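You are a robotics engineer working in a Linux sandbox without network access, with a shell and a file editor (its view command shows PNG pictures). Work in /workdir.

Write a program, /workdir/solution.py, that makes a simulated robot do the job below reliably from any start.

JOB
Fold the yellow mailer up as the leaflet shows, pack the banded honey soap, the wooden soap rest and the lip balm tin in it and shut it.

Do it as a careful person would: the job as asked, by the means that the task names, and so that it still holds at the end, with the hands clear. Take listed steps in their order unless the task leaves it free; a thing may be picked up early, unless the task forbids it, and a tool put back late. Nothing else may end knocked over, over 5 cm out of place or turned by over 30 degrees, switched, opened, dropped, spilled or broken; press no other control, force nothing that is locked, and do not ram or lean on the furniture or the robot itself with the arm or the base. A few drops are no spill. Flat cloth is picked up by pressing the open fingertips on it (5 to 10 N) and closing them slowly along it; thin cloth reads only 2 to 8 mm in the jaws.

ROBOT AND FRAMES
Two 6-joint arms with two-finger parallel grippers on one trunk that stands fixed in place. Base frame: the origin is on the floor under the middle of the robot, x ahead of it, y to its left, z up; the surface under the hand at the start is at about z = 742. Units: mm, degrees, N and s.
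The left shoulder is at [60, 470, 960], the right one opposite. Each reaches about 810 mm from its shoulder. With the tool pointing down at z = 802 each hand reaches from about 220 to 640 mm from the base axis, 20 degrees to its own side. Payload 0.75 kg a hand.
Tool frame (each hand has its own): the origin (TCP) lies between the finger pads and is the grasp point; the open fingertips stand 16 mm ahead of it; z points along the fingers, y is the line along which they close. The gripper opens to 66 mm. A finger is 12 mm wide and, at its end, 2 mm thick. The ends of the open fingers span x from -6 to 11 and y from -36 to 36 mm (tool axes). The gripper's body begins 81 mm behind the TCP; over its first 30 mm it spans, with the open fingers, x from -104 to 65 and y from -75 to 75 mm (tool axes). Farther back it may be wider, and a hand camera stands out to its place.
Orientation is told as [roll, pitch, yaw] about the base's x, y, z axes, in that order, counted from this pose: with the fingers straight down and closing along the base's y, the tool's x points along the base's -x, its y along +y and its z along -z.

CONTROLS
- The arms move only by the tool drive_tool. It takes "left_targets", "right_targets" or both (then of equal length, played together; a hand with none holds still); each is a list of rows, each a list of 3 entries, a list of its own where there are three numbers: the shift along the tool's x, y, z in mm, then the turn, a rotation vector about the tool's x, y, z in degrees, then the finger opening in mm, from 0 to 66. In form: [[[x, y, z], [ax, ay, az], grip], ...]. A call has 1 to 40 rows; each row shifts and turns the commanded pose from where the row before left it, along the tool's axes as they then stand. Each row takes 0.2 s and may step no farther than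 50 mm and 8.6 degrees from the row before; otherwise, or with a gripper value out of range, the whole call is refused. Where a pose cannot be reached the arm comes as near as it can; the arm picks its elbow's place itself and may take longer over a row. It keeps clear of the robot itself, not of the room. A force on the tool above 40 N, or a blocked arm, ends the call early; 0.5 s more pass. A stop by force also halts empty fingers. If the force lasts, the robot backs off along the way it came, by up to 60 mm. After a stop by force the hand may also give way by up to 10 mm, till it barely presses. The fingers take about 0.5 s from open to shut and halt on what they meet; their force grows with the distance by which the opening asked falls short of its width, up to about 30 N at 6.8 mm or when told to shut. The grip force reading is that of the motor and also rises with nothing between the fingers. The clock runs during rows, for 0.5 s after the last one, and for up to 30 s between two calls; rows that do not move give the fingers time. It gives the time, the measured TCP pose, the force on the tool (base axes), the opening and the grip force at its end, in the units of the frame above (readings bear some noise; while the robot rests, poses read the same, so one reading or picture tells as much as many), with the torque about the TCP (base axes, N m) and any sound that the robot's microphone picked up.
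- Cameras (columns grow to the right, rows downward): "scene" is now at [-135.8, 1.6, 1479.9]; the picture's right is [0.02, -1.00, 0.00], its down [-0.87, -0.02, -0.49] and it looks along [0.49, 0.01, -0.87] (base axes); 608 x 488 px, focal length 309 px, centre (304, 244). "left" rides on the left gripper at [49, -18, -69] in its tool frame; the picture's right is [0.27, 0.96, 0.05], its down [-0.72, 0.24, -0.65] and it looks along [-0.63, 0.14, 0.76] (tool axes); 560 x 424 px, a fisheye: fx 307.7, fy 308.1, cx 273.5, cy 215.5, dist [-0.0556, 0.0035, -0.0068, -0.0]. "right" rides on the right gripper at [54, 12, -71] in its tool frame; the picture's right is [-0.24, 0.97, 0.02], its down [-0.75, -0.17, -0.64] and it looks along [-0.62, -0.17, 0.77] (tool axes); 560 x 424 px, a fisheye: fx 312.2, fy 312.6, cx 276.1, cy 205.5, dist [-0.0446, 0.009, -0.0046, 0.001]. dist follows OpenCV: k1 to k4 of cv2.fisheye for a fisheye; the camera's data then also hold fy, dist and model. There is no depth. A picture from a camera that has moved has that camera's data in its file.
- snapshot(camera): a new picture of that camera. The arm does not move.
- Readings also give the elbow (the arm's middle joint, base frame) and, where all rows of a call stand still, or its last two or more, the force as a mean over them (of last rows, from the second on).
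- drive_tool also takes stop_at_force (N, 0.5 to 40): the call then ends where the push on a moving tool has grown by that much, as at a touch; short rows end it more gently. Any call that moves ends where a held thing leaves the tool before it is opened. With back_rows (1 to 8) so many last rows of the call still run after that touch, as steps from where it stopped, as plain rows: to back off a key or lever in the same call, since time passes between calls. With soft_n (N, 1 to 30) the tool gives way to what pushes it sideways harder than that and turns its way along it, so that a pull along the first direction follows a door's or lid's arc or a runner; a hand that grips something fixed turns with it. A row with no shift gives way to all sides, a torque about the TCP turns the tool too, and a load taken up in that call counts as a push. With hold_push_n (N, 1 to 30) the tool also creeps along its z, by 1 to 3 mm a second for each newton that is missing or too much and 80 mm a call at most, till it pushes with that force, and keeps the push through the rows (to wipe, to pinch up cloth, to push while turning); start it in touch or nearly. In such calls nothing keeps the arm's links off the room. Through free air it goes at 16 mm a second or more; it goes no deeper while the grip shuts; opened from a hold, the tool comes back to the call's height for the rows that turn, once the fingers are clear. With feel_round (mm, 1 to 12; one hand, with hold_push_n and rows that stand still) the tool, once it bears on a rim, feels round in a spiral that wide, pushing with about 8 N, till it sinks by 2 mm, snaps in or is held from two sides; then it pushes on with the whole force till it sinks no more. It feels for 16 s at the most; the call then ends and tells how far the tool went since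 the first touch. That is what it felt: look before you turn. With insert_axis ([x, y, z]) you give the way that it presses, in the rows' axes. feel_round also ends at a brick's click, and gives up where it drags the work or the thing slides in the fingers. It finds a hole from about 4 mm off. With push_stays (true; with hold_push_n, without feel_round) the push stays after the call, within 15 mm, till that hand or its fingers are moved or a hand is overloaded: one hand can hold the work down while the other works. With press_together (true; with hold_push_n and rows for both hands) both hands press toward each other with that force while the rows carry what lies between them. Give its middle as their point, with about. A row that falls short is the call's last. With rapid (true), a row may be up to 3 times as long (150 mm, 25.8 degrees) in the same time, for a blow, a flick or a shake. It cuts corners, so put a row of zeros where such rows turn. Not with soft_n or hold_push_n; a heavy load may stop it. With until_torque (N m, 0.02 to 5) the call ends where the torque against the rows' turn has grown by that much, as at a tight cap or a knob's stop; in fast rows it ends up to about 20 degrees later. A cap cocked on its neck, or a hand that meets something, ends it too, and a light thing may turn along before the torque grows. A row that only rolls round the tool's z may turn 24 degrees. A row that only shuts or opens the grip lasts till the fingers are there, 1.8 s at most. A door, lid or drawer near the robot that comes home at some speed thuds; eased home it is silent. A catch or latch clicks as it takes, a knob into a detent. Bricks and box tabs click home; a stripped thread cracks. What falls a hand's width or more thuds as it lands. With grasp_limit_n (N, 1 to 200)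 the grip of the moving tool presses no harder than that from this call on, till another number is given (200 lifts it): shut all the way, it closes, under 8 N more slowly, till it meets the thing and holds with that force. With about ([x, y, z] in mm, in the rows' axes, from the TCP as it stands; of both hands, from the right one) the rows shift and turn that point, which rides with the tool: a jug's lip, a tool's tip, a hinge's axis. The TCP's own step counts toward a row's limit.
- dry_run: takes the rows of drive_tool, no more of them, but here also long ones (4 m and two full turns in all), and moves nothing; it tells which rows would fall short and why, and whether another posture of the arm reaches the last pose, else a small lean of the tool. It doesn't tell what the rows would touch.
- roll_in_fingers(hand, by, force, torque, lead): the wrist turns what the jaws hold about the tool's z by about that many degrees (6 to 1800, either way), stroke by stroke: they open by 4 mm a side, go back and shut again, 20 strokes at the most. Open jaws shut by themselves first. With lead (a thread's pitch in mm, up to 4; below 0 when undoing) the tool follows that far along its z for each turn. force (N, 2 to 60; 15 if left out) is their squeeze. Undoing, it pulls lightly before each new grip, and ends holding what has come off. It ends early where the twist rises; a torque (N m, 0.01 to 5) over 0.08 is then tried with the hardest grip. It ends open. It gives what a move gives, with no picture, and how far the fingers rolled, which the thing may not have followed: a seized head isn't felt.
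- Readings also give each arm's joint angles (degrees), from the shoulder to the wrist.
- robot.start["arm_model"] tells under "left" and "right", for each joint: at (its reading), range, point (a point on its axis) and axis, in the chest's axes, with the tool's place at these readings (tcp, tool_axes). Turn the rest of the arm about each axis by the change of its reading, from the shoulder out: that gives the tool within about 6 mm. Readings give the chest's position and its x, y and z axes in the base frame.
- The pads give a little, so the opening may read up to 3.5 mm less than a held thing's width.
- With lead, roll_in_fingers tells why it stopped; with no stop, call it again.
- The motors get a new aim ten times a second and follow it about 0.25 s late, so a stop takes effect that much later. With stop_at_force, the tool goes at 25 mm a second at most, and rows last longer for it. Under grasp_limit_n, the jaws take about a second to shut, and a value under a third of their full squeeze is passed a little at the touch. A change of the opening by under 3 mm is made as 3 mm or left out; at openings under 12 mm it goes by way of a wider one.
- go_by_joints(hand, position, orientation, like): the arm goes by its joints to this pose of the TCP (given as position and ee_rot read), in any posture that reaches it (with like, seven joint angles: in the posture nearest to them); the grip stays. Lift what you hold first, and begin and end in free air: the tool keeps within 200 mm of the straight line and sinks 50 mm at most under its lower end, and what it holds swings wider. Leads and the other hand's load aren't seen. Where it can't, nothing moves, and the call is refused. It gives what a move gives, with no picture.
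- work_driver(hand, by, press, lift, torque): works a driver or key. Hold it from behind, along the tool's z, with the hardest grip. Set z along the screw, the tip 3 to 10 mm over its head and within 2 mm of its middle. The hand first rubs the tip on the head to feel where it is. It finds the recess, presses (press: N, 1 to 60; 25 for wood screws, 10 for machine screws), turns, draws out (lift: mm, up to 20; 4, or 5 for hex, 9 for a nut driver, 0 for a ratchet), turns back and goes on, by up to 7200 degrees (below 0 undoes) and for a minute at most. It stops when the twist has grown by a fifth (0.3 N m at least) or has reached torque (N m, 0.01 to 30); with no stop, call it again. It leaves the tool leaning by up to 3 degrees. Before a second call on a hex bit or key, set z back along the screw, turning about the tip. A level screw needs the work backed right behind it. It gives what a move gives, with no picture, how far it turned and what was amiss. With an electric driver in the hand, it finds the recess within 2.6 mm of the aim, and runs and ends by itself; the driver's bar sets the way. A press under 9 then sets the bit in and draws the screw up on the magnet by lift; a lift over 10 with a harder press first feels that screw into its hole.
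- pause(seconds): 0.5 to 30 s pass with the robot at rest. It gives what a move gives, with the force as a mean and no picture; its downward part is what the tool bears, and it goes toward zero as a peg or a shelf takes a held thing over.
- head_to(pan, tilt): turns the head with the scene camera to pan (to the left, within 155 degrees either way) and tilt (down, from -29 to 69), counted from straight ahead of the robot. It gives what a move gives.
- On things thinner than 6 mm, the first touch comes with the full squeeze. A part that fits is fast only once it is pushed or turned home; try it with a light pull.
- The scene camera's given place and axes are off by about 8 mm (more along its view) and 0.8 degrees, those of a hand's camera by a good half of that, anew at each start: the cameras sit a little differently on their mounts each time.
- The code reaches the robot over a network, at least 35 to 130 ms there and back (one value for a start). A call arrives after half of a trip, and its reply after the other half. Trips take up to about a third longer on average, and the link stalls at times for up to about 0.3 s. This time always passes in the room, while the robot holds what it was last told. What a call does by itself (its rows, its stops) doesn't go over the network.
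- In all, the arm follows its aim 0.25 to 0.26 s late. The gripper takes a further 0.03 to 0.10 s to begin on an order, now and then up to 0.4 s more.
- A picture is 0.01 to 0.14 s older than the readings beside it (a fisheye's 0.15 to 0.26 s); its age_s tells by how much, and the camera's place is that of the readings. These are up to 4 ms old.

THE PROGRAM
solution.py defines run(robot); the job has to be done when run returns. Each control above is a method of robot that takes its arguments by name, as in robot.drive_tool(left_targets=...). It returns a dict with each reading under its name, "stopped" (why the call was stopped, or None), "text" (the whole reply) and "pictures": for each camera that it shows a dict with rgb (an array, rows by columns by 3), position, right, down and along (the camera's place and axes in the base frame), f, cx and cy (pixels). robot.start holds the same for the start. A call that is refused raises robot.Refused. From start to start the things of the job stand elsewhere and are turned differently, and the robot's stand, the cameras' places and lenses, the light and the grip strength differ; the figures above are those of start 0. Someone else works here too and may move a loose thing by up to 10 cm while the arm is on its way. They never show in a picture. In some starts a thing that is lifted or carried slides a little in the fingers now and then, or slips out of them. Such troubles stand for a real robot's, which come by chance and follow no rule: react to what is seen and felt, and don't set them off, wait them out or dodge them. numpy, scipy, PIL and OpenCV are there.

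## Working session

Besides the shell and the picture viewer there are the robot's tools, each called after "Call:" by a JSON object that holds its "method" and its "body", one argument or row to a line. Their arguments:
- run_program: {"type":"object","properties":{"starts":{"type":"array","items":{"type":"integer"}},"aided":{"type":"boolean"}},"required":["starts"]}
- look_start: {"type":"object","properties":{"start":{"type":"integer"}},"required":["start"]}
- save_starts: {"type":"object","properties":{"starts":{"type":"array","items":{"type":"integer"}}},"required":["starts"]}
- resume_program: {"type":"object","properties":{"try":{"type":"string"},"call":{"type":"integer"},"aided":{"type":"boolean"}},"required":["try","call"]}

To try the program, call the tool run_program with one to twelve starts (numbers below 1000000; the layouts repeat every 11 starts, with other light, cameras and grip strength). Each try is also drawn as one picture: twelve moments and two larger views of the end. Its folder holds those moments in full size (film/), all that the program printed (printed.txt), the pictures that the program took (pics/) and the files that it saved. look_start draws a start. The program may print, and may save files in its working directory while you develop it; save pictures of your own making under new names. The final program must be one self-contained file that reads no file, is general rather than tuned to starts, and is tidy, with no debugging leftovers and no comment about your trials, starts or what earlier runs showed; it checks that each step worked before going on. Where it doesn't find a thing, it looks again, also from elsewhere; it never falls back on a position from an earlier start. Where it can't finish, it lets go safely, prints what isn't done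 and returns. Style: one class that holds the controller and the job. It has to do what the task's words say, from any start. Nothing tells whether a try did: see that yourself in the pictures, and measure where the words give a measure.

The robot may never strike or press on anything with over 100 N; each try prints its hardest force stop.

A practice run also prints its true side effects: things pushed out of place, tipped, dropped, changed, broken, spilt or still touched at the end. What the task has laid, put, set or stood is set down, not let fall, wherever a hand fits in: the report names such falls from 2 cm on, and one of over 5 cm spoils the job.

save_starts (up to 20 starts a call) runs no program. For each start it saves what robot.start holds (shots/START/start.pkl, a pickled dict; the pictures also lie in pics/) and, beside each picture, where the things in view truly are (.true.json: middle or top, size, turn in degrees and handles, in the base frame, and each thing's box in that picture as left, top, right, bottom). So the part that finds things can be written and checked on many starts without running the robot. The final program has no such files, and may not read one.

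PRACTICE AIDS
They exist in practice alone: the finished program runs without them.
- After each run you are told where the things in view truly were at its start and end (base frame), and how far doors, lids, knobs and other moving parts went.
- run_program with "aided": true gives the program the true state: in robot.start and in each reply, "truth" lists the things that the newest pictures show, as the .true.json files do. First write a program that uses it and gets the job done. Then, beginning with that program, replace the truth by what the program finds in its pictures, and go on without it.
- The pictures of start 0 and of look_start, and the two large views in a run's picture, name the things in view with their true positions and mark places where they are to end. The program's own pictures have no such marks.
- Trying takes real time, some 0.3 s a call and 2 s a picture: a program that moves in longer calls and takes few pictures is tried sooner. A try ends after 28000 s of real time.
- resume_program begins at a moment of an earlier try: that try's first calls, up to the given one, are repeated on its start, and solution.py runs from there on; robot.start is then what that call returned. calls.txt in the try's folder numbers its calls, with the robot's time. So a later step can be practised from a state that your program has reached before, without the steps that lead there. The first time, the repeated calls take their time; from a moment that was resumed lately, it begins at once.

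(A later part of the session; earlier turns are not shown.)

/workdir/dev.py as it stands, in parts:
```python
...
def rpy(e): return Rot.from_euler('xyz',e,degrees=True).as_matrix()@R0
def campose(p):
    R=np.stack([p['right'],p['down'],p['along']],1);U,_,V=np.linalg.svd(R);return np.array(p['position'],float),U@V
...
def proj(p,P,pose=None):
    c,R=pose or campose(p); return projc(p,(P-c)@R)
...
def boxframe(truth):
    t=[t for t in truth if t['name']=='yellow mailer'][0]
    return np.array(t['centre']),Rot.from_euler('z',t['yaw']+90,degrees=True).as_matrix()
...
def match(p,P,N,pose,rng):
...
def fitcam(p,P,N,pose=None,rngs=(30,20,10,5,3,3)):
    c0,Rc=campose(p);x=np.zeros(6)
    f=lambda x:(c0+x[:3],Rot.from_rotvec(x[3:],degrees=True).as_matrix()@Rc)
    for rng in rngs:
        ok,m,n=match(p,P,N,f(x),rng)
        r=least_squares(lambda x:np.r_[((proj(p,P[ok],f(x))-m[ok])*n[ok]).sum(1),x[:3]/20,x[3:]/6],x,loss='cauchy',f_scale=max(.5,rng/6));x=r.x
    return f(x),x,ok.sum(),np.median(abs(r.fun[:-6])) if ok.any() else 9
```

View /workdir/view/m.png

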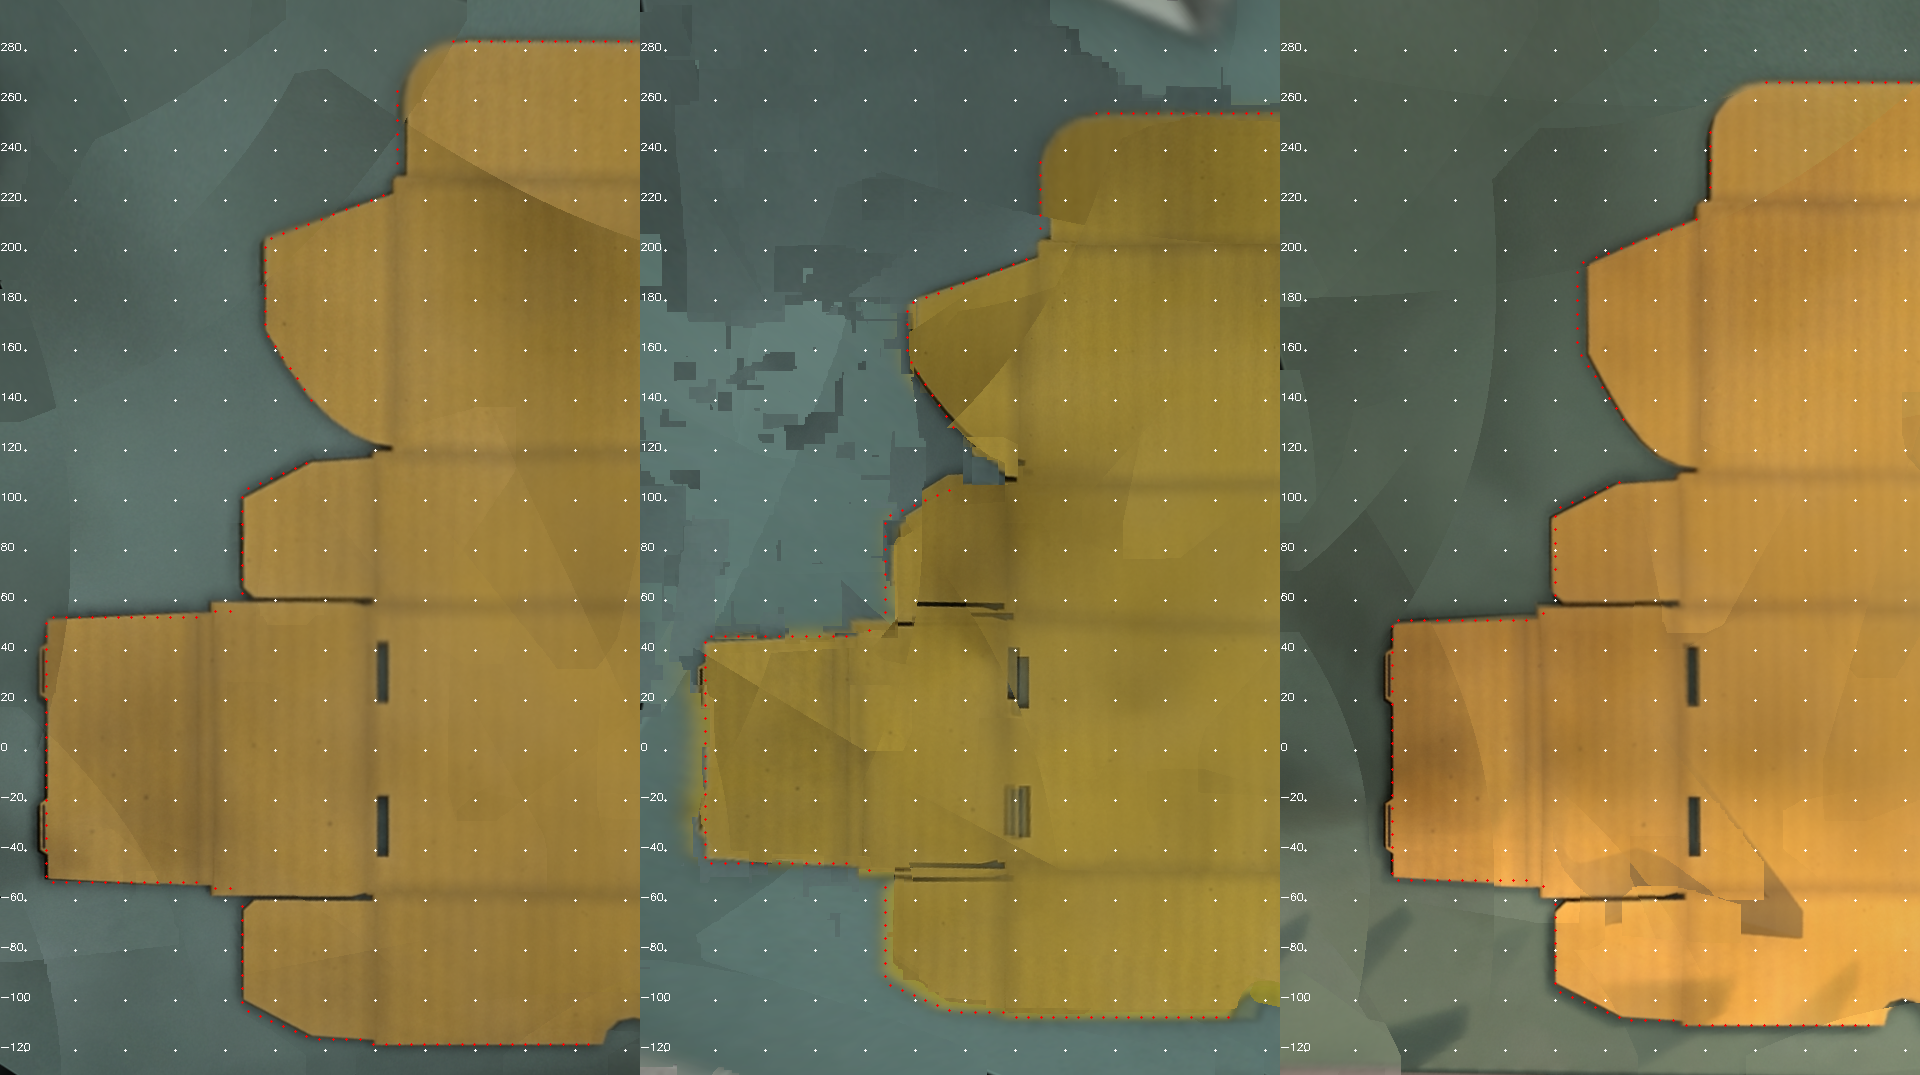

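```bash
cd /workdir && cat >> dev.py <<'E'
def half(L,W,H,x=np.zeros(8)):
    a,b=W/2,L/2;e=a+H;ear=b-3+.44*W+x[0];wing=b-12.4+.84*H+x[1];lid=e+W-4;tuck=lid+.9*H+x[2];inn=b+2*H+4+x[3];tw=b-17.5+x[4]
    return [(-e-x[5],14),(-e-x[5],b-8),None,(-e+1.7,b-3),(-e+3.3,ear-29),None,(-e+4.3,ear-26),(-e+17,ear-2),None,(-e+20,ear),(-a-9,ear),None,(-a-1.4,ear+3),(-a-1.4,b+H-2),None,(-a+2.6,b+H+2),(-a+5.2,inn-2),None,(-.3*a,inn),(.3*a,inn),None,(a-5.2,inn-2),(a-2.6,b+H+2),None,(a+1.4,b+H-2),(a+1.4,ear+3),None,(a+9,ear),(e-20,ear),None,(e-17,ear-2),(e-4.3,ear-26),None,
       (e+.46*W,wing),(lid-27,wing),None,(lid-23.5+x[6],wing-2),(lid-7+x[7],b-10),None,(lid+3,tw),(tuck-24,tw),None,(tuck,tw-24),(tuck,0)]
def samples(P,ref=None,step=5):
    S=[];N=[];ref=ref or P
    for p,q,p0,q0 in zip(P[:-1],P[1:],ref[:-1],ref[1:]):
        if p is None or q is None: continue
        p=np.array(p,float);q=np.array(q,float);l=np.linalg.norm(q-p)
        n=max(1,int(np.linalg.norm(np.subtract(p0,q0))/step));t=(q-p)/l
        for k in range(n):
            s=p+(q-p)*(k+.5)/n
            for sg in(1,-1): S.append([s[0],s[1]*sg,1.5]);N.append([-t[1],t[0]*sg,0])
    return np.array(S),np.array(N)
def fk(m,q,chest=(0,0,960),full=False):
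    R=np.eye(3);t=np.zeros(3);ax=[];pt=[]
    for i in (0,1,3,4,5,6):
        a=np.array(m['axis'][i]);p=np.array(m['point'][i]);ax.append(R@a);pt.append(R@p+t+chest)
        Ri=Rot.from_rotvec(a/np.linalg.norm(a)*np.radians(q[i]-m['at'][i])).as_matrix()
        t=t+R@(p-Ri@p);R=R@Ri
    P=R@m['tcp']+t+chest;Q=R@np.array(m['tool_axes']).T
    return (P,Q,np.array(ax),np.array(pt)) if full else (P,Q)
E
cat > t.py <<'E'
from dev import *
np.set_printoptions(precision=1,suppress=True,linewidth=200)
out={}
for s,dims in ((0,(212,114.4,60.7)),(1,(210,99,57.5)),(3,(186,112,54.3))):
    d=pickle.load(open(f'runs/003_start{s}/cal.pkl','rb'))
    o,Rb=boxframe(d['start']['truth']);o=o-[0,0,.3]
    xs=np.zeros(8);ref=half(*dims)
    for it in range(3):
        S,N=samples(half(*dims,xs),ref);P=S@Rb.T+o;N=N@Rb.T
        obs=[]
        for l in d['log']:
            best=min((fitcam(l['pic'],P,N,rngs=r) for r in ((30,20,10,5,3,3),(45,45,30,30,20,10,5,3,3),(15,10,5,3))),key=lambda b:-b[2]/(b[3]+.5))
            pose,x,n,e=best
            if e<.8 and n>50: obs.append((l,pose,match(l['pic'],P,N,pose,3),n,e))
        dS=np.array([samples(half(*dims,xs+np.eye(8)[k]),ref)[0]-S for k in range(8)])
        def res(y):
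            Pp=(S+np.tensordot(y[:8],dS,1))@Rb.T+o;r=[]
            for k,(l,pose,(ok,m,n),_,_) in enumerate(obs):
                z=y[8+6*k:14+6*k];r.append(((proj(l['pic'],Pp[ok],(pose[0]+z[:3],Rot.from_rotvec(z[3:],degrees=True).as_matrix()@pose[1]))-m[ok])*n[ok]).sum(1))
            return np.concatenate(r+[y[:8]*.5])
        r=least_squares(res,np.zeros(8+6*len(obs)),loss='cauchy',f_scale=.5,max_nfev=8);xs=xs+r.x[:8]
    print(s,xs)
    out[s]=[]
    for l,pose,_,n,e in obs:
        h=l['h'];p=np.array(l['r'][h+'_position']);R=rpy(l['r'][h+'_ee_rot']);c,Rc=campose(l['pic'])
        D=pose[1]@Rc.T;pt=pose[0]+D@(p-c)
        pf,Rf=fk(d['start']['arm_model'][h],l['r'][h+'_joint angles'])
        out[s].append((l,pose,n,e))
        if s!=1: print(h[0],n,round(e,2),'q',np.array(l['r'][h+'_joint angles'])[[0,1,3,4,5,6]],'dTCP',pt-p,'drot',Rot.from_matrix(D).as_rotvec(degrees=True),'tool',R.T@Rot.from_matrix(D).as_rotvec(degrees=True),'fk',pf-p)
pickle.dump(out,open('view/calfit.pkl','wb'))
E
time python3 t.py
```

```text
0 [2.1 2.4 1.3 1.8 1.9 0.2 0.4 0.9]
l 169 0.12 q [ 51.9  59.9  14.6  23.2 119.5  60.9] dTCP [-3.1 -4.8  5. ] drot [-2.5 -0.3  1.1] tool [ 2.7 -0.3  0.1] fk [0.5 0.2 0.2]
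l 80 0.09 q [47.4 45.5 64.6 19.2 90.  44.3] dTCP [-5.7 -5.4 -0.8] drot [-1.1  0.4  1.9] tool [ 1.9  0.4 -1.2] fk [-0.1 -0.3  0.1]
l 99 0.08 q [64.9 40.8 77.3 -3.9 61.2 66.6] dTCP [-5.  -6.3 -1.3] drot [-1.8  0.9  1.9] tool [ 1.7  0.9 -2. ] fk [-0.  -0.   0.3]
l 98 0.05 q [56.3 36.  86.  -3.7 56.8 -1.5] dTCP [-5.8 -3.2 -2.1] drot [-1.5  0.7  1.9] tool [ 1.3 -0.8 -2. ] fk [ 0.4 -0.2 -0.3]
l 126 0.12 q [ 53.3  31.9  95.9  -3.8  50.9 -34.4] dTCP [-5.  -2.1 -2.4] drot [-1.3  0.5  2. ] tool [ 0.5 -1.1 -2.1] fk [ 0.   0.4 -0.3]
l 104 0.1 q [ 39.2  21.2 121.3  32.   25.9 -78.9] dTCP [-2.3 -1.5 -2.2] drot [-0.8  0.3  2.3] tool [-0.5 -0.7 -2.3] fk [ 0.2 -0.   0. ]
l 101 0.11 q [  22.2   22.1  133.4   85.7   35.6 -147.3] dTCP [-0.9 -0.3 -4. ] drot [-0.1  0.4  2.2] tool [-1.2  0.1 -1.9] fk [-0.5 -0.2  0.1]
l 143 0.1 q [ 38.5  36.1  82.7   9.7  56.7 -86.9] dTCP [-2.9  0.1 -2.6] drot [-1.   0.1  1.9] tool [-0.7 -0.8 -1.9] fk [ 0.1  0.2 -0.3]
l 119 0.08 q [  44.5   55.5   40.8   -2.4   80.8 -125. ] dTCP [-1.9  1.6 -2.5] drot [-1.3 -0.1  1.6] tool [-1.2 -0.1 -1.6] fk [-0.6 -0.4 -0.3]
l 110 0.1 q [ 48.7  16.9 128.1  60.2  19.6  -7.4] dTCP [-0.7 -6.2  0.1] drot [-1.2  0.6  2.2] tool [ 1.  -0.6 -2.3] fk [0.  0.  0.2]
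l 119 0.07 q [ 51.7  28.2 114.1  77.4  28.2 -14.1] dTCP [-0.5 -6.3  1.7] drot [-1.   0.8  2.1] tool [ 1.2 -0.6 -2.1] fk [ 0.8 -0.1  0.2]
l 89 0.11 q [50.  31.6 80.9 19.  66.1 82. ] dTCP [-3.3 -6.6  0. ] drot [-1.6  0.2  1.9] tool [ 1.6  1.1 -1.6] fk [-0.4  0.2 -0.3]
l 137 0.09 q [ 59.1  29.6  61.4 -13.8 105.2 -31.9] dTCP [-5.8  1.1 -2.5] drot [-1.3  0.4  1.4] tool [ 1.  -1.3 -1.3] fk [-0.1 -0.   0.3]
r 155 0.08 q [ 49.2  50.9  36.   23.4 111.8  54.5] dTCP [2.  5.6 1. ] drot [ 2.  -0.1  0.6] tool [-1.5 -0.1 -1.5] fk [ 0.  -0.3  0.1]
r 55 0.1 q [44.9 45.2 69.3 20.5 89.1 40.7] dTCP [2.4 6.1 0.1] drot [ 1.8 -0.4  0.4] tool [-1.4 -0.4 -1.3] fk [-0.  -0.1 -0.2]
r 92 0.05 q [62.6 39.  83.4 -0.3 58.9 62.5] dTCP [1.  6.9 3.7] drot [1.7 0.2 0.8] tool [-1.7  0.1 -0.8] fk [-0.2  0.3  0.5]
r 101 0.11 q [53.5 34.9 91.2 -0.3 55.3 -6. ] dTCP [-1.1  8.3  2.8] drot [ 1.7 -0.1  0.7] tool [-0.7 -1.6 -0.7] fk [0.2 0.  0.3]
r 86 0.1 q [ 50.5  31.3 100.3  -0.3  49.6 -39.2] dTCP [-2.8  8.   2.7] drot [ 1.7 -0.2  0.7] tool [ 0.2 -1.7 -0.7] fk [-0.1 -0.5 -0.3]
r 130 0.11 q [ 35.3  21.9 123.8  36.6  27.9 -86.4] dTCP [0.4 4.5 4. ] drot [ 0.8 -1.   0.3] tool [ 0.8 -0.8 -0.6] fk [ 0.5 -0.   0.2]
r 133 0.11 q [  17.1   24.1  134.1   80.8   38.4 -146.7] dTCP [0.4 0.2 2.5] drot [-0.2 -1.   0.1] tool [ 0.7  0.2 -0.7] fk [ 0.6 -0.1 -0. ]
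r 112 0.08 q [ 35.5  37.2  85.4  12.1  56.9 -91.2] dTCP [-3.3  5.5  3.3] drot [ 1.4 -0.7  0.6] tool [ 1.2 -0.9 -0.8] fk [0.4 0.3 0.1]
r 76 0.07 q [  41.8   53.4   49.3    0.    77.2 -127.9] dTCP [-5.2  3.4  2.7] drot [ 1.5 -0.3  0.9] tool [ 1.5  0.  -0.9] fk [ 0.2  0.1 -0. ]
r 121 0.11 q [ 44.3  17.  131.3  64.7  23.4 -14.5] dTCP [5.1 1.7 3.6] drot [ 0.6 -1.1  0. ] tool [-0.6 -0.9 -0.6] fk [ 0.3 -0.4 -0.1]
r 80 0.05 q [ 48.5  28.3 117.8  79.8  31.9 -17.9] dTCP [5.  1.2 3.1] drot [ 0.3 -1.  -0.1] tool [-0.3 -0.8 -0.6] fk [0.2 0.3 0. ]
r 98 0.08 q [46.7 31.1 85.2 21.6 66.5 77.2] dTCP [4.  2.5 2.1] drot [ 1.7 -0.5  0.4] tool [-1.4  0.7 -1. ] fk [-0.1 -0.3  0.2]
r 157 0.1 q [ 55.3  27.3  68.  -11.4 102.6 -35.3] dTCP [-3.4  7.2  0.3] drot [1.7 0.4 1.1] tool [-0.  -1.7 -1.2] fk [0.1 0.1 0.2]
1 [ 1.3  0.7 -0.6 -0.4  1.2 -0.4  0.9 -0.3]
3 [ 2.3  0.3 -0.6 -0.6  2.  -0.4  0.5  1.1]
l 129 0.07 q [ 47.5  57.2  24.6  24.5 117.   55.4] dTCP [ 2.3 11.8  2.1] drot [ 4.3  0.2 -1.7] tool [-4.6  0.1 -0.7] fk [0.2 0.2 0.1]
l 75 0.07 q [43.4 47.9 64.8 20.5 91.1 39.7] dTCP [3.  9.2 4.8] drot [ 3.6  1.3 -3.1] tool [-4.7  1.3  0.9] fk [ 0.  -0.4  0.2]
l 102 0.1 q [60.4 40.7 81.1  0.  59.1 60.1] dTCP [ 2.1 10.   1.2] drot [ 4.4 -0.3 -2.8] tool [-4.5 -0.3  2.8] fk [0.6 0.2 0.6]
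l 77 0.06 q [51.5 36.9 88.2  0.  56.  -8.6] dTCP [ 2.5 12.   2.1] drot [ 4.5  0.2 -2.8] tool [-2.1  4.   2.7] fk [-0.2 -0.1 -0.4]
l 86 0.11 q [ 48.3  33.3  97.    0.   50.4 -41.7] dTCP [ 3.7 12.5  2. ] drot [ 4.3  0.4 -3.1] tool [0.4 4.3 3. ] fk [-0.  -0.1  0.1]
l 113 0.09 q [ 32.9  24.7 119.7  36.1  29.9 -87.7] dTCP [-3.2  6.  -1.1] drot [ 2.2  1.9 -4.3] tool [3.3 2.3 3.4] fk [0.4 0.1 0.1]
l 121 0.14 q [  15.8   26.5  130.    78.2   39.5 -144.6] dTCP [-3.7 -3.2  2.1] drot [-0.7  1.  -4.7] tool [ 3.8 -0.8  2.9] fk [0.2 0.3 0.2]
l 140 0.07 q [ 34.2  40.1  80.6  12.3  59.  -92.1] dTCP [2.1 9.4 0.3] drot [ 3.8  1.2 -3.1] tool [3.4 2.7 2.5] fk [-0.5 -0.  -0.4]
l 92 0.14 q [  40.3   58.1   40.4    0.4   81.2 -129.4] dTCP [5.5 7.5 1.9] drot [ 4.4  0.5 -1.7] tool [4.4 0.2 1.7] fk [-0.2 -0.2  0.4]
l 134 0.06 q [ 41.8  19.1 128.3  63.4  24.9 -15. ] dTCP [-8.3  0.7  0.8] drot [ 1.2  1.8 -5. ] tool [-1.2  4.1  3.4] fk [ 0.1  0.2 -0. ]
l 82 0.11 q [ 45.9  30.2 114.8  76.8  33.7 -16.6] dTCP [-9.5  1.7  2.1] drot [ 0.8  1.3 -5.2] tool [-1.7  4.2  3. ] fk [-0.1  0.2 -0. ]
l 73 0.06 q [44.8 33.4 81.6 21.7 68.2 76.2] dTCP [-0.3  6.6  0.6] drot [ 3.7  0.9 -3.5] tool [-4.4 -1.7  2.1] fk [-0.6  0.3 -0.6]
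l 131 0.09 q [ 53.4  29.9  63.8 -11.8 103.6 -37.4] dTCP [5.8 9.3 6.6] drot [ 4.6 -0.3 -0.9] tool [-0.6  4.6  0.7] fk [-0.3 -0.1  0.3]
r 145 0.07 q [ 49.9  58.9  16.3  21.5 119.4  58.2] dTCP [-2.8 -0.2 -7.6] drot [-0.7 -2.   3.5] tool [ 2.1 -2.  -2.9] fk [ 0.6 -0.1 -0.1]
r 71 0.09 q [45.3 46.2 62.5 17.7 90.8 42.6] dTCP [-1.9 -1.4 -6.5] drot [-0.8 -1.7  5.3] tool [ 3.1 -1.8 -4.4] fk [-0.1  0.2 -0.1]
r 84 0.12 q [62.7 40.3 79.1 -5.1 59.8 64.9] dTCP [ 0.9  2.3 -2.4] drot [-2.  -2.   5.9] tool [ 1.6 -2.1 -6. ] fk [-0.1 -0.1 -0.3]
r 77 0.08 q [53.9 35.4 87.1 -4.8 55.7 -3.6] dTCP [ 0.9  3.4 -2. ] drot [-2.6 -2.   6.1] tool [ 2.8  0.8 -6.2] fk [-0.1  0.1 -0. ]
r 118 0.08 q [ 50.8  31.4  96.4  -4.9  50.1 -36.1] dTCP [ 0.8  4.4 -3. ] drot [-2.4 -1.9  6.4] tool [ 2.   1.9 -6.6] fk [0.3 0.5 0.6]
r 116 0.07 q [ 35.8  21.7 120.2  31.7  26.4 -82.2] dTCP [-4.2  6.7 -4.9] drot [-2.  -2.4  7. ] tool [-0.2  1.5 -7.5] fk [ 0.3 -0.3  0. ]
r 121 0.13 q [  18.4   23.1  130.7   81.2   37.  -146.4] dTCP [-8.7  9.9 -4.3] drot [-1.2 -3.2  6.7] tool [-2.   0.6 -7.2] fk [-0.4  0.2  0.4]
r 139 0.14 q [ 35.9  36.3  81.9   8.7  56.9 -88.7] dTCP [-2.2  3.3 -3.8] drot [-2.7 -2.2  6.1] tool [-0.3  2.9 -6.3] fk [ 0.3 -0.3  0.6]
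r 133 0.11 q [  42.4   55.7   39.7   -2.9   81.1 -127. ] dTCP [-2.3  3.  -2.7] drot [-2.9 -2.1  4.7] tool [-2.1  2.6 -4.9] fk [-0.2  0.3  0.5]
r 125 0.12 q [ 44.6  17.4 128.1  61.9  20.6 -13. ] dTCP [-7.6  6.9 -5.4] drot [-1.5 -2.8  6.9] tool [ 1.   1.  -7.5] fk [0.1 0.1 0.2]
r 136 0.09 q [ 48.4  28.6 114.   76.1  29.3 -16. ] dTCP [-10.3   5.7  -6.9] drot [-0.7 -3.6  6.5] tool [ 1.3  1.3 -7.3] fk [-0.3  0.1  0.2]
r 63 0.08 q [47.6 31.4 80.9 18.1 66.1 79.8] dTCP [-2.1 -0.9 -6.3] drot [-1.1 -2.4  5.7] tool [ 1.  -2.2 -5.8] fk [0.1 0.3 0.5]
r 133 0.09 q [ 57.   28.2  63.9 -15.1 103.1 -33.6] dTCP [ 2.   3.3 -1.3] drot [-2.5 -1.2  4.2] tool [ 2.7  2.1 -3.6] fk [ 0.4 -0.1 -0.2]
real	0m38.008s
user	0m46.296s
sys	0m0.227s
```

```bash
cd /workdir && cat > t.py <<'E'
from dev import *
np.set_printoptions(precision=2,suppress=True,linewidth=200)
out=pickle.load(open('view/calfit.pkl','rb'))
J=[0,1,3,4,5,6]
for s in out:
    d=pickle.load(open(f'runs/003_start{s}/cal.pkl','rb'))
    o,Rb=boxframe(d['start']['truth'])
    for grav in (0,1):
      def res(x,raw=False):
        r=[]
        for l,pose,n,e in out[s]:
            h=l['h'];y=x[4:19] if h=='left' else x[19:34];m=d['start']['arm_model'][h]
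            q=np.array(l['r'][h+'_joint angles']);p0,R0_,ax,pt=fk(m,q,full=True)
            q2=q.copy();q2[J]+=y[:6]
            if grav:
                for k,j in enumerate((1,2,4)): q2[J[j]]+=y[12+k]*np.cross((pt[4] if j<3 else p0)-pt[j],[0,0,-1])@ax[j]/300
            p1,R1=fk(m,q2)
            c,Rc=campose(l['pic']);ct=R0_.T@(c-p0)+y[6:9];Rt=Rot.from_rotvec(y[9:12],degrees=True).as_matrix()@R0_.T@Rc
            B=Rot.from_euler('z',x[3],degrees=True).as_matrix()
            r.append(np.r_[B@(p1+R1@ct-o)+o+x[:3]-pose[0],4*Rot.from_matrix(B@R1@Rt@pose[1].T).as_rotvec(degrees=True)])
        if raw: return np.array(r)
        pr=np.array([2]*6+[4]*3+[.5]*3+[1]*3)
        return np.r_[np.ravel(r)/.5,x[:4]/.3,x[4:19]/pr,x[19:]/pr]
      r=least_squares(res,np.zeros(34),loss='soft_l1',f_scale=2)
      print(s,grav,r.x[:4],'\n L',r.x[4:19],'\n R',r.x[19:],'\n med',np.median(abs(res(r.x,1)),0),'p90',np.percentile(abs(res(r.x,1)),90,axis=0))
E
time python3 t.py
```

```text
0 0 [-2.34  0.15 -1.24  0.34] 
 L [-0.24 -0.48  0.01  1.18 -0.49  0.75  1.41 -2.1   4.41  0.33  0.23 -0.01  0.    0.    0.  ] 
 R [-0.1  -0.42  0.12  0.88 -0.9  -0.9  -3.39  2.   -0.99 -0.11 -0.09 -0.08  0.    0.    0.  ] 
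 med [0.41 0.3  0.45 0.45 0.28 0.26] p90 [1.02 0.76 1.13 0.86 0.9  0.67]
0 1 [-2.51  0.16 -1.12  0.36] 
 L [-0.26 -0.24 -0.06  1.19 -0.46  0.72  1.37 -2.08  4.37  0.33  0.22 -0.01 -0.13  0.02 -0.02] 
 R [-0.13 -0.68  0.34  0.89 -0.91 -0.91 -3.36  1.96 -0.75 -0.11 -0.08 -0.08  0.18 -0.34 -0.35] 
 med [0.41 0.28 0.33 0.4  0.28 0.25] p90 [1.11 0.74 1.27 0.81 0.85 0.67]
1 0 [ 1.38 -0.81  0.22 -0.21] 
 L [  0.61   0.24  -0.12  -2.25   0.89   2.57 -10.77   2.48   9.02   0.18  -0.05  -0.17  -0.    -0.    -0.  ] 
 R [ 0.96 -0.2   0.08 -1.16 -0.92  1.38 -5.06  3.3  -0.6   0.29  0.05  0.    0.    0.    0.  ] 
 med [0.52 0.75 0.84 0.44 0.37 0.29] p90 [1.4  1.62 1.69 1.37 1.19 0.67]
1 1 [ 1.58 -0.92  0.18 -0.23] 
 L [  0.62   0.12  -0.2   -2.26   0.87   2.59 -10.72   2.44   9.13   0.18  -0.05  -0.17   0.03   0.24   0.34] 
 R [ 0.97  0.02 -0.11 -1.17 -0.94  1.38 -5.08  3.34 -0.75  0.29  0.04  0.   -0.14  0.24 -0.13] 
 med [0.65 0.69 0.75 0.5  0.37 0.24] p90 [1.48 1.59 1.64 1.26 1.13 0.59]
3 0 [ 3.35 -2.05  0.52 -0.97] 
 L [ 0.2   0.66 -0.52 -2.76  3.07 -0.07  2.68 -0.44 -4.23 -0.17  0.35 -0.01  0.   -0.    0.  ] 
 R [ 1.69  0.61 -0.87 -3.23  0.48 -3.62 -1.36 -1.5   2.77  0.09  0.25 -0.16  0.    0.    0.  ] 
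 med [0.23 0.58 0.47 0.47 0.31 0.31] p90 [1.02 1.31 1.06 1.27 0.88 0.78]
3 1 [ 3.3  -2.15  0.72 -0.99] 
 L [ 0.19  0.96 -0.68 -2.78  3.11 -0.06  2.66 -0.47 -4.25 -0.19  0.34 -0.01 -0.18  0.23  0.68] 
 R [ 1.69  0.85 -0.98 -3.23  0.5  -3.64 -1.4  -1.5   2.77  0.1   0.24 -0.16 -0.12  0.09  0.18] 
 med [0.24 0.53 0.34 0.42 0.36 0.3 ] p90 [1.05 1.4  1.   1.23 0.86 0.68]
real	0m30.300s
user	0m30.355s
sys	0m0.092s
```

```bash
cd /workdir && cat >> dev.py <<'E'
JI=[0,1,3,4,5,6]
def jac(m,q):
    p,R,ax,pt=fk(m,q,full=True);return np.vstack([np.cross(ax,p-pt).T,ax.T])
def ik(m,p,R,q):
    q=np.array(q,float)
    for _ in range(30):
        P,Q=fk(m,q);e=np.r_[p-P,Rot.from_matrix(R@Q.T).as_rotvec()]
        q[JI]+=np.degrees(np.linalg.solve(jac(m,q),e))
        if abs(e).max()<1e-4: break
    return q
E
cat > t.py <<'E'
from dev import *
np.set_printoptions(precision=2,suppress=True,linewidth=200)
for s,h in ((0,'right'),(3,'left')):
    d=pickle.load(open(f'runs/003_start{s}/cal.pkl','rb'));m=d['start']['arm_model'][h];prev=None
    for l in d['log']:
        if l['h']!=h: continue
        r=l['r'];q=ik(m,np.array(r[h+'_position']),rpy(r[h+'_ee_rot']),r[h+'_joint angles']);qc=ik(m,*l['cmd'],q)
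        tau=jac(m,q).T@np.r_[np.array(r[h+'_mean force'])/1000,r[h+'_moment']]
        if prev is not None:
            qp=ik(m,l['cmd'][0]*.9+prev[0]*.1,l['cmd'][1]@Rot.from_rotvec(.1*Rot.from_matrix(l['cmd'][1].T@prev[1]).as_rotvec()).as_matrix(),q)
            print(np.round(q[JI]),'dir',np.round((qc-qp)[JI],1),'err',(qc-q)[JI],'tau',tau)
        prev=l['cmd']
m=d['start']['arm_model']['left'];print(fk(m,np.zeros(7),full=True))
m=d['start']['arm_model']['right'];print(fk(m,np.zeros(7),full=True))
E
time python3 t.py
```

```text
[45. 45. 69. 20. 89. 41.] dir [-0.5 -0.   2.1 -0.2 -1.8 -1.1] err [-0.14 -1.55  0.49  0.16 -0.09 -0.43] tau [-0.36  0.16 -0.91  0.04 -0.82  0.03]
[63. 39. 83. -0. 59. 63.] dir [ 1.9  0.   0.8 -3.  -2.3  3.5] err [ 0.   -1.62  1.    0.39 -0.67 -0.  ] tau [ 0.22  0.09 -0.79  0.05 -0.58 -0.02]
[54. 35. 91. -0. 55. -6.] dir [-0.9 -0.3  0.6 -0.  -0.3 -6.9] err [ 0.06 -1.44  0.65  0.3  -0.59 -0.41] tau [ 0.08  0.14 -0.82 -0.04 -0.58 -0.02]
[ 51.  31. 100.  -0.  50. -39.] dir [-0.3 -0.3  0.9 -0.  -0.5 -3.3] err [-0.13 -1.32  0.68  0.32 -0.45 -0.45] tau [-0.09  0.18 -0.78  0.02 -0.54  0.04]
[ 35.  22. 124.  37.  28. -86.] dir [-1.9 -0.4  1.8  5.9 -0.8 -7.3] err [-0.22 -0.91  0.53  0.15 -0.17 -0.42] tau [ 0.01  0.4  -0.43  0.03 -0.25 -0.01]
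[  17.   24.  134.   81.   38. -147.] dir [-2.   0.9  0.6  2.   2.1 -4. ] err [-0.45  0.53  0.58  0.15  0.08 -0.53] tau [-0.17 -0.35 -0.31  0.08 -0.09 -0.01]
[ 36.  37.  86.  12.  57. -91.] dir [ 1.5  2.5 -6.  -4.2  4.3  1.8] err [ 0.16 -0.1   0.29 -0.21 -0.14  0.33] tau [ 0.06 -0.09  0.58  0.03  0.39  0.04]
[  42.   53.   49.    0.   77. -128.] dir [ 0.6  2.  -4.3 -1.   2.1 -4.2] err [ 0.15 -0.01  0.3  -0.06 -0.21 -0.24] tau [-0.14  0.45  1.05  0.01  0.78  0.04]
[ 44.  17. 131.  65.  23. -15.] dir [ 3.1 -3.4  7.4 11.8 -7.6  7. ] err [ 0.26 -0.88  0.62  0.83 -0.38 -0.6 ] tau [-0.17  0.31 -0.55  0.08 -0.22  0.01]
[ 48.  28. 118.  80.  32. -18.] dir [ 0.4  1.3 -1.5  1.2  0.9 -0. ] err [ 0.11  0.4  -0.12  0.6   0.28 -0.54] tau [ 0.2  -0.36  0.16 -0.05  0.2  -0.02]
[47. 31. 85. 22. 67. 77.] dir [-0.4  1.5 -4.3 -1.9  5.3  5.5] err [ 0.07  0.03  0.2   0.28 -0.3   0.16] tau [ 0.19  0.03  0.69 -0.02  0.44  0.01]
[ 55.  27.  68. -11. 102. -35.] dir [  1.2  -3.    2.4  -3.6  -1.4 -12. ] err [ 0.26 -1.52  0.51  0.01 -0.31  0.04] tau [ 0.08  0.15 -0.85 -0.04 -0.74  0.02]
[43. 48. 65. 20. 91. 40.] dir [-0.5 -0.1  2.2 -0.2 -1.9 -1.1] err [-0.27 -1.   -0.73 -0.39  0.66 -0.07] tau [-0.36  0.14 -0.95  0.06 -0.87 -0.01]
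[60. 41. 81.  0. 59. 60.] dir [ 1.9 -0.1  1.  -2.9 -2.5  3.3] err [-0.07 -1.49  0.46 -0.04  0.09  0.25] tau [ 0.09  0.19 -0.88  0.05 -0.66 -0.01]
[51. 37. 88.  0. 56. -9.] dir [-0.9 -0.3  0.5 -0.  -0.2 -6.9] err [ 0.01 -1.13  0.14 -0.06 -0.03  0.04] tau [ 0.04  0.26 -0.63  0.02 -0.56 -0.  ]
[ 48.  33.  97.   0.  50. -42.] dir [-0.3 -0.3  0.8 -0.  -0.5 -3.3] err [-0.06 -1.13  0.45 -0.05 -0.03 -0.12] tau [ 0.14  0.11 -0.81  0.02 -0.53  0.  ]
[ 33.  25. 120.  36.  30. -88.] dir [-1.8 -0.4  1.8  5.4 -0.8 -6.8] err [ 0.06 -1.23  0.79 -0.72 -0.36  0.53] tau [-0.11  0.18 -0.61 -0.01 -0.29 -0.07]
[  16.   27.  130.   78.   39. -145.] dir [-1.9  0.8  0.5  2.1  2.  -3.9] err [-0.53  0.35  0.32 -1.07 -0.03  0.61] tau [-0.03 -0.52 -0.47  0.08  0.   -0.04]
[ 34.  40.  80.  12.  59. -92.] dir [ 1.5  2.6 -6.2 -4.1  4.3  1.6] err [-0.01  0.06  0.03 -0.69  0.02  0.23] tau [ 0.06  0.06  0.7  -0.03  0.44  0.  ]
[  40.   58.   40.    0.   81. -129.] dir [ 0.6  2.5 -5.4 -1.   2.6 -4.2] err [ 0.21  0.37 -0.24 -0.41  0.06 -0.13] tau [0.18 0.41 1.06 0.1  0.93 0.01]
[ 42.  19. 128.  63.  25. -15.] dir [ 2.7 -3.5  7.7 11.  -7.7  7.4] err [-0.07 -0.74  0.48 -0.37 -0.09  0.  ] tau [-0.12  0.4  -0.4   0.06 -0.19  0.01]
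[ 46.  30. 115.  77.  34. -16.] dir [ 0.4  1.3 -1.5  1.2  0.9  0.1] err [ 0.18  0.4  -0.23  0.14  0.1  -0.24] tau [ 0.24 -0.33  0.21 -0.09  0.21 -0.04]
[45. 33. 82. 22. 68. 76.] dir [-0.3  1.6 -4.6 -1.9  5.4  5.5] err [ 0.12  0.64 -0.56 -0.18  0.22 -0.04] tau [ 0.12 -0.01  0.7  -0.02  0.49  0.02]
[ 53.  30.  64. -12. 104. -37.] dir [  1.1  -3.2   2.8  -3.6  -1.8 -12.1] err [ 0.11 -1.63  1.16 -0.19 -0.8  -0.13] tau [ 0.28 -0.05 -1.05 -0.   -0.8   0.02]
(array([ 119.52,  470.02, 1759.72]), array([[ 1.,  0., -0.],
       [-0.,  1.,  0.],
       [ 0.,  0.,  1.]]), array([[ 0.,  0., -1.],
       [-0.,  1.,  0.],
       [-0.,  1., -0.],
       [-0., -0., -1.],
       [-0.,  1.,  0.],
       [-0., -0., -1.]]), array([[  60.  ,  470.  ,  911.9 ],
       [  60.  ,  470.  ,  960.  ],
       [ 119.54,  470.04, 1259.98],
       [ 119.58,  470.01, 1459.99],
       [ 119.6 ,  470.  , 1559.99],
       [ 119.61,  469.99, 1664.71]]))
(array([ 119.38, -470.05, 1759.62]), array([[ 1., -0., -0.],
       [ 0.,  1.,  0.],
       [ 0.,  0.,  1.]]), array([[ 0.,  0.,  1.],
       [ 0.,  1.,  0.],
       [ 0.,  1.,  0.],
       [-0., -0.,  1.],
       [ 0.,  1.,  0.],
       [-0.,  0.,  1.]]), array([[  60.  , -470.  ,  912.  ],
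       [  60.  , -470.  ,  960.  ],
       [ 119.55, -469.95, 1259.97],
       [ 119.49, -470.02, 1459.9 ],
       [ 119.5 , -470.03, 1559.9 ],
       [ 119.44, -470.05, 1664.61]]))
real	0m0.773s
user	0m0.690s
sys	0m0.146s
```

```bash
cd /workdir
mkdir -p src && cat > src/a_head.py <<'E'
"""Folds a roll-end mailer from its flat blank, packs three things in it and shuts it."""
import cv2
import numpy as np
from scipy.ndimage import map_coordinates
from scipy.optimize import least_squares

HANDS = ("left", "right")
SIDE = {"left": 1.0, "right": -1.0}
OTHER = {"left": "right", "right": "left"}
TOOL_DOWN = np.diag([-1.0, 1.0, -1.0])
UP = np.array([0.0, 0.0, 1.0])

# The arm, in mm: shoulder, upper arm, forearm, wrist to TCP, and the fingertips in the tool frame.
SHOULDER = np.array([60.0, 470.0, 960.0])
UPPER_ARM = np.array([59.55, 0.0, 300.0])
FOREARM = 300.0
HAND = 199.7
TIP = np.array([2.5, 0.0, 16.0])
JOINT_LOW = np.array([-175.0, -104.0, 2.0, -175.0, -105.0, -175.0])
JOINT_HIGH = np.array([175.0, 70.0, 178.0, 175.0, 126.0, 175.0])

CARD = 3.0


def turn(axis, degrees):
    """Rotation matrix about the x (0), y (1) or z (2) axis."""
    c, s = np.cos(np.radians(degrees)), np.sin(np.radians(degrees))
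    i, j = (axis + 1) % 3, (axis + 2) % 3
    m = np.eye(3)
    m[i, i], m[i, j], m[j, i], m[j, j] = c, -s, s, c
    return m


def from_rotvec(degrees):
    return cv2.Rodrigues(np.radians(np.asarray(degrees, float)))[0]


def to_rotvec(matrix):
    axis = np.array([matrix[2, 1] - matrix[1, 2], matrix[0, 2] - matrix[2, 0], matrix[1, 0] - matrix[0, 1]]) / 2
    sine, cosine = np.linalg.norm(axis), (np.trace(matrix) - 1) / 2
    if cosine < -0.99:
        return np.degrees(cv2.Rodrigues(np.ascontiguousarray(matrix))[0].ravel())
    return np.degrees(axis * (np.arctan2(sine, cosine) / sine if sine > 1e-12 else 1.0))


def unit(v):
    v = np.asarray(v, float)
    return v / (np.linalg.norm(v, axis=-1, keepdims=True) + 1e-12)


class MailerJob:
    """The controller of the two arms and the job that they do."""

    def __init__(self, robot):
        self.robot = robot
        self.reading = robot.start
        self.zero = {h: np.zeros(6) for h in HANDS}
        self.mount = {c: np.zeros(6) for c in HANDS + ("scene",)}
        self.command = {h: self.read_joints(h) for h in HANDS}
        self.grip = {h: 66.0 for h in HANDS}
        self.origin = np.array([350.0, 0.0, 742.0])
        self.yaw = 0.0
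        self.size = np.array([200.0, 108.0, 57.0])

E
cat > src/b_kin.py <<'E'
    # ------------------------------------------------------------------ kinematics

    @staticmethod
    def forward(hand, q):
        """TCP position and tool axes at these joint angles."""
        upper = turn(2, q[0]) @ turn(1, q[1])
        fore = upper @ turn(1, q[2])
        axes = fore @ turn(2, q[3]) @ turn(1, q[4]) @ turn(2, q[5])
        return SHOULDER * [1, SIDE[hand], 1] + upper @ UPPER_ARM + fore[:, 2] * FOREARM + axes[:, 2] * HAND, axes

    @staticmethod
    def inverse(hand, position, axes, near):
        """Joint angles of a TCP pose, elbow up and the wrist nearest to the posture given."""
        w = position - axes[:, 2] * HAND - SHOULDER * [1, SIDE[hand], 1]
        upper, span = np.linalg.norm(UPPER_ARM), np.linalg.norm(w)
        crank = np.arctan2(UPPER_ARM[0], UPPER_ARM[2])
        bend = np.arccos(np.clip((span ** 2 - upper ** 2 - FOREARM ** 2) / (2 * upper * FOREARM), -1, 1))
        lean = np.arctan2(np.hypot(w[0], w[1]), w[2]) - np.arctan2(FOREARM * np.sin(bend), upper + FOREARM * np.cos(bend))
        arm = np.degrees([np.arctan2(w[1], w[0]), lean - crank, bend + crank])
        m = (turn(2, arm[0]) @ turn(1, arm[1] + arm[2])).T @ axes
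        wrist = np.degrees([np.arctan2(m[1, 2], m[0, 2]), np.arccos(np.clip(m[2, 2], -1, 1)), np.arctan2(m[2, 1], -m[2, 0])])
        flipped = (wrist * [1, -1, 1] + [360, 180, 360]) % 360 - 180
        return np.r_[arm, min((wrist, flipped), key=lambda c: np.abs(c - near[3:]).sum())]

    def read_pose(self, hand):
        roll, pitch, yaw = self.reading[hand + "_ee_rot"]
        return np.array(self.reading[hand + "_position"]), turn(2, yaw) @ turn(1, pitch) @ turn(0, roll) @ TOOL_DOWN

    def read_joints(self, hand):
        """The motors' joint angles, with the same sense of turning for both arms."""
        told = np.delete(self.reading[hand + "_joint angles"], 2) * np.where([1, 0, 0, 1, 0, 1], -SIDE[hand], 1)
        return self.inverse(hand, *self.read_pose(hand), told)

    def tip(self, hand):
        """Where the middle of the fingertips truly is, and the true tool axes."""
        position, axes = self.forward(hand, self.read_joints(hand) + self.zero[hand])
        return position + axes @ TIP, axes

E
cat > build.py <<'E'
import sys,glob,pickle,base64,zlib
s=''.join(open(f).read() for f in sorted(glob.glob('src/*.py')))
if len(sys.argv)>1:
    st=None
    if len(sys.argv)>2:
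        st=pickle.load(open(f'runs/{sys.argv[2]}/state.pkl','rb'))[sys.argv[3]];print('resume',sys.argv[2],'call',st['ncalls'])
    s+='\n\nimport pickle,base64,zlib\nSTATE=pickle.loads(zlib.decompress(base64.b64decode(%r)))\n'%base64.b64encode(zlib.compress(pickle.dumps(st)))
    s+=open('devbase.py').read()+open(sys.argv[1]).read()
open('solution.py','w').write(s)
compile(s,'solution.py','exec')
E
echo "" > devbase.py
cat > e1.py <<'E'
def run(robot):
    J=MailerJob(robot);log=[]
    def gj(h,p,e):
        J.reading=robot.go_by_joints(hand=h,position=list(p),orientation=list(e))
        J.command[h]=J.inverse(h,np.array(p,float),turn(2,e[2])@turn(1,e[1])@turn(0,e[0])@TOOL_DOWN,J.read_joints(h))
        log.append(('gj',h,J.command[h].copy(),J.read_joints(h),J.reading))
    def gq(h,qs,g=0,tag=''):
        p,R=J.forward(h,J.command[h]);rows=[]
        for q in qs:
            p2,R2=J.forward(h,q);rows.append([list(R.T@(p2-p)),list(to_rotvec(R.T@R2)),g]);p,R=p2,R2
        J.reading=robot.drive_tool(**{h+'_targets':rows});J.command[h]=np.array(qs[-1])
        log.append((tag,h,J.command[h].copy(),J.read_joints(h),J.reading))
    pics=[]
    gj('right',[330,-130,960],[0,-55,90])
    for e,g in (([0,0,0],0),([0,0,-90],0),([0,0,-90],66),([0,0,-135],66),([0,0,-45],66),([0,-80,-90],66)):
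        gj('left',[330,60,940],e);gq('left',[J.command['left']]*4,g)
        pics.append((J.reading,robot.snapshot(camera='right')['pictures']['right'],robot.snapshot(camera='left')['pictures']['left']))
    gj('right',[300,-400,1050],[0,0,0])
    gj('left',[350,80,860],[0,-20,-90])
    for j in range(6):
        for d in [1,1,1,1,0,-.5,-.5,-.5,-.5,-.5,-.5,-1,0,-3,3]:
            q=J.command['left'].copy();q[j]+=d
            gq('left',[q],0,'j%d'%j)
    p,R=J.forward('left',J.command['left'])
    for z in [830,800,780,770,765,760,755,750,745,740,735,730,725,720,715,715,720,725,730,735,740,745,750,755,760,765,770,775,780,800]:
        gq('left',[J.inverse('left',np.r_[p[:2],z],R,J.command['left'])]*3,0,'z%d'%z)
    pickle.dump((log,pics),open('log.pkl','wb'))
E
python3 build.py e1.py
```

```text
(no output)
```

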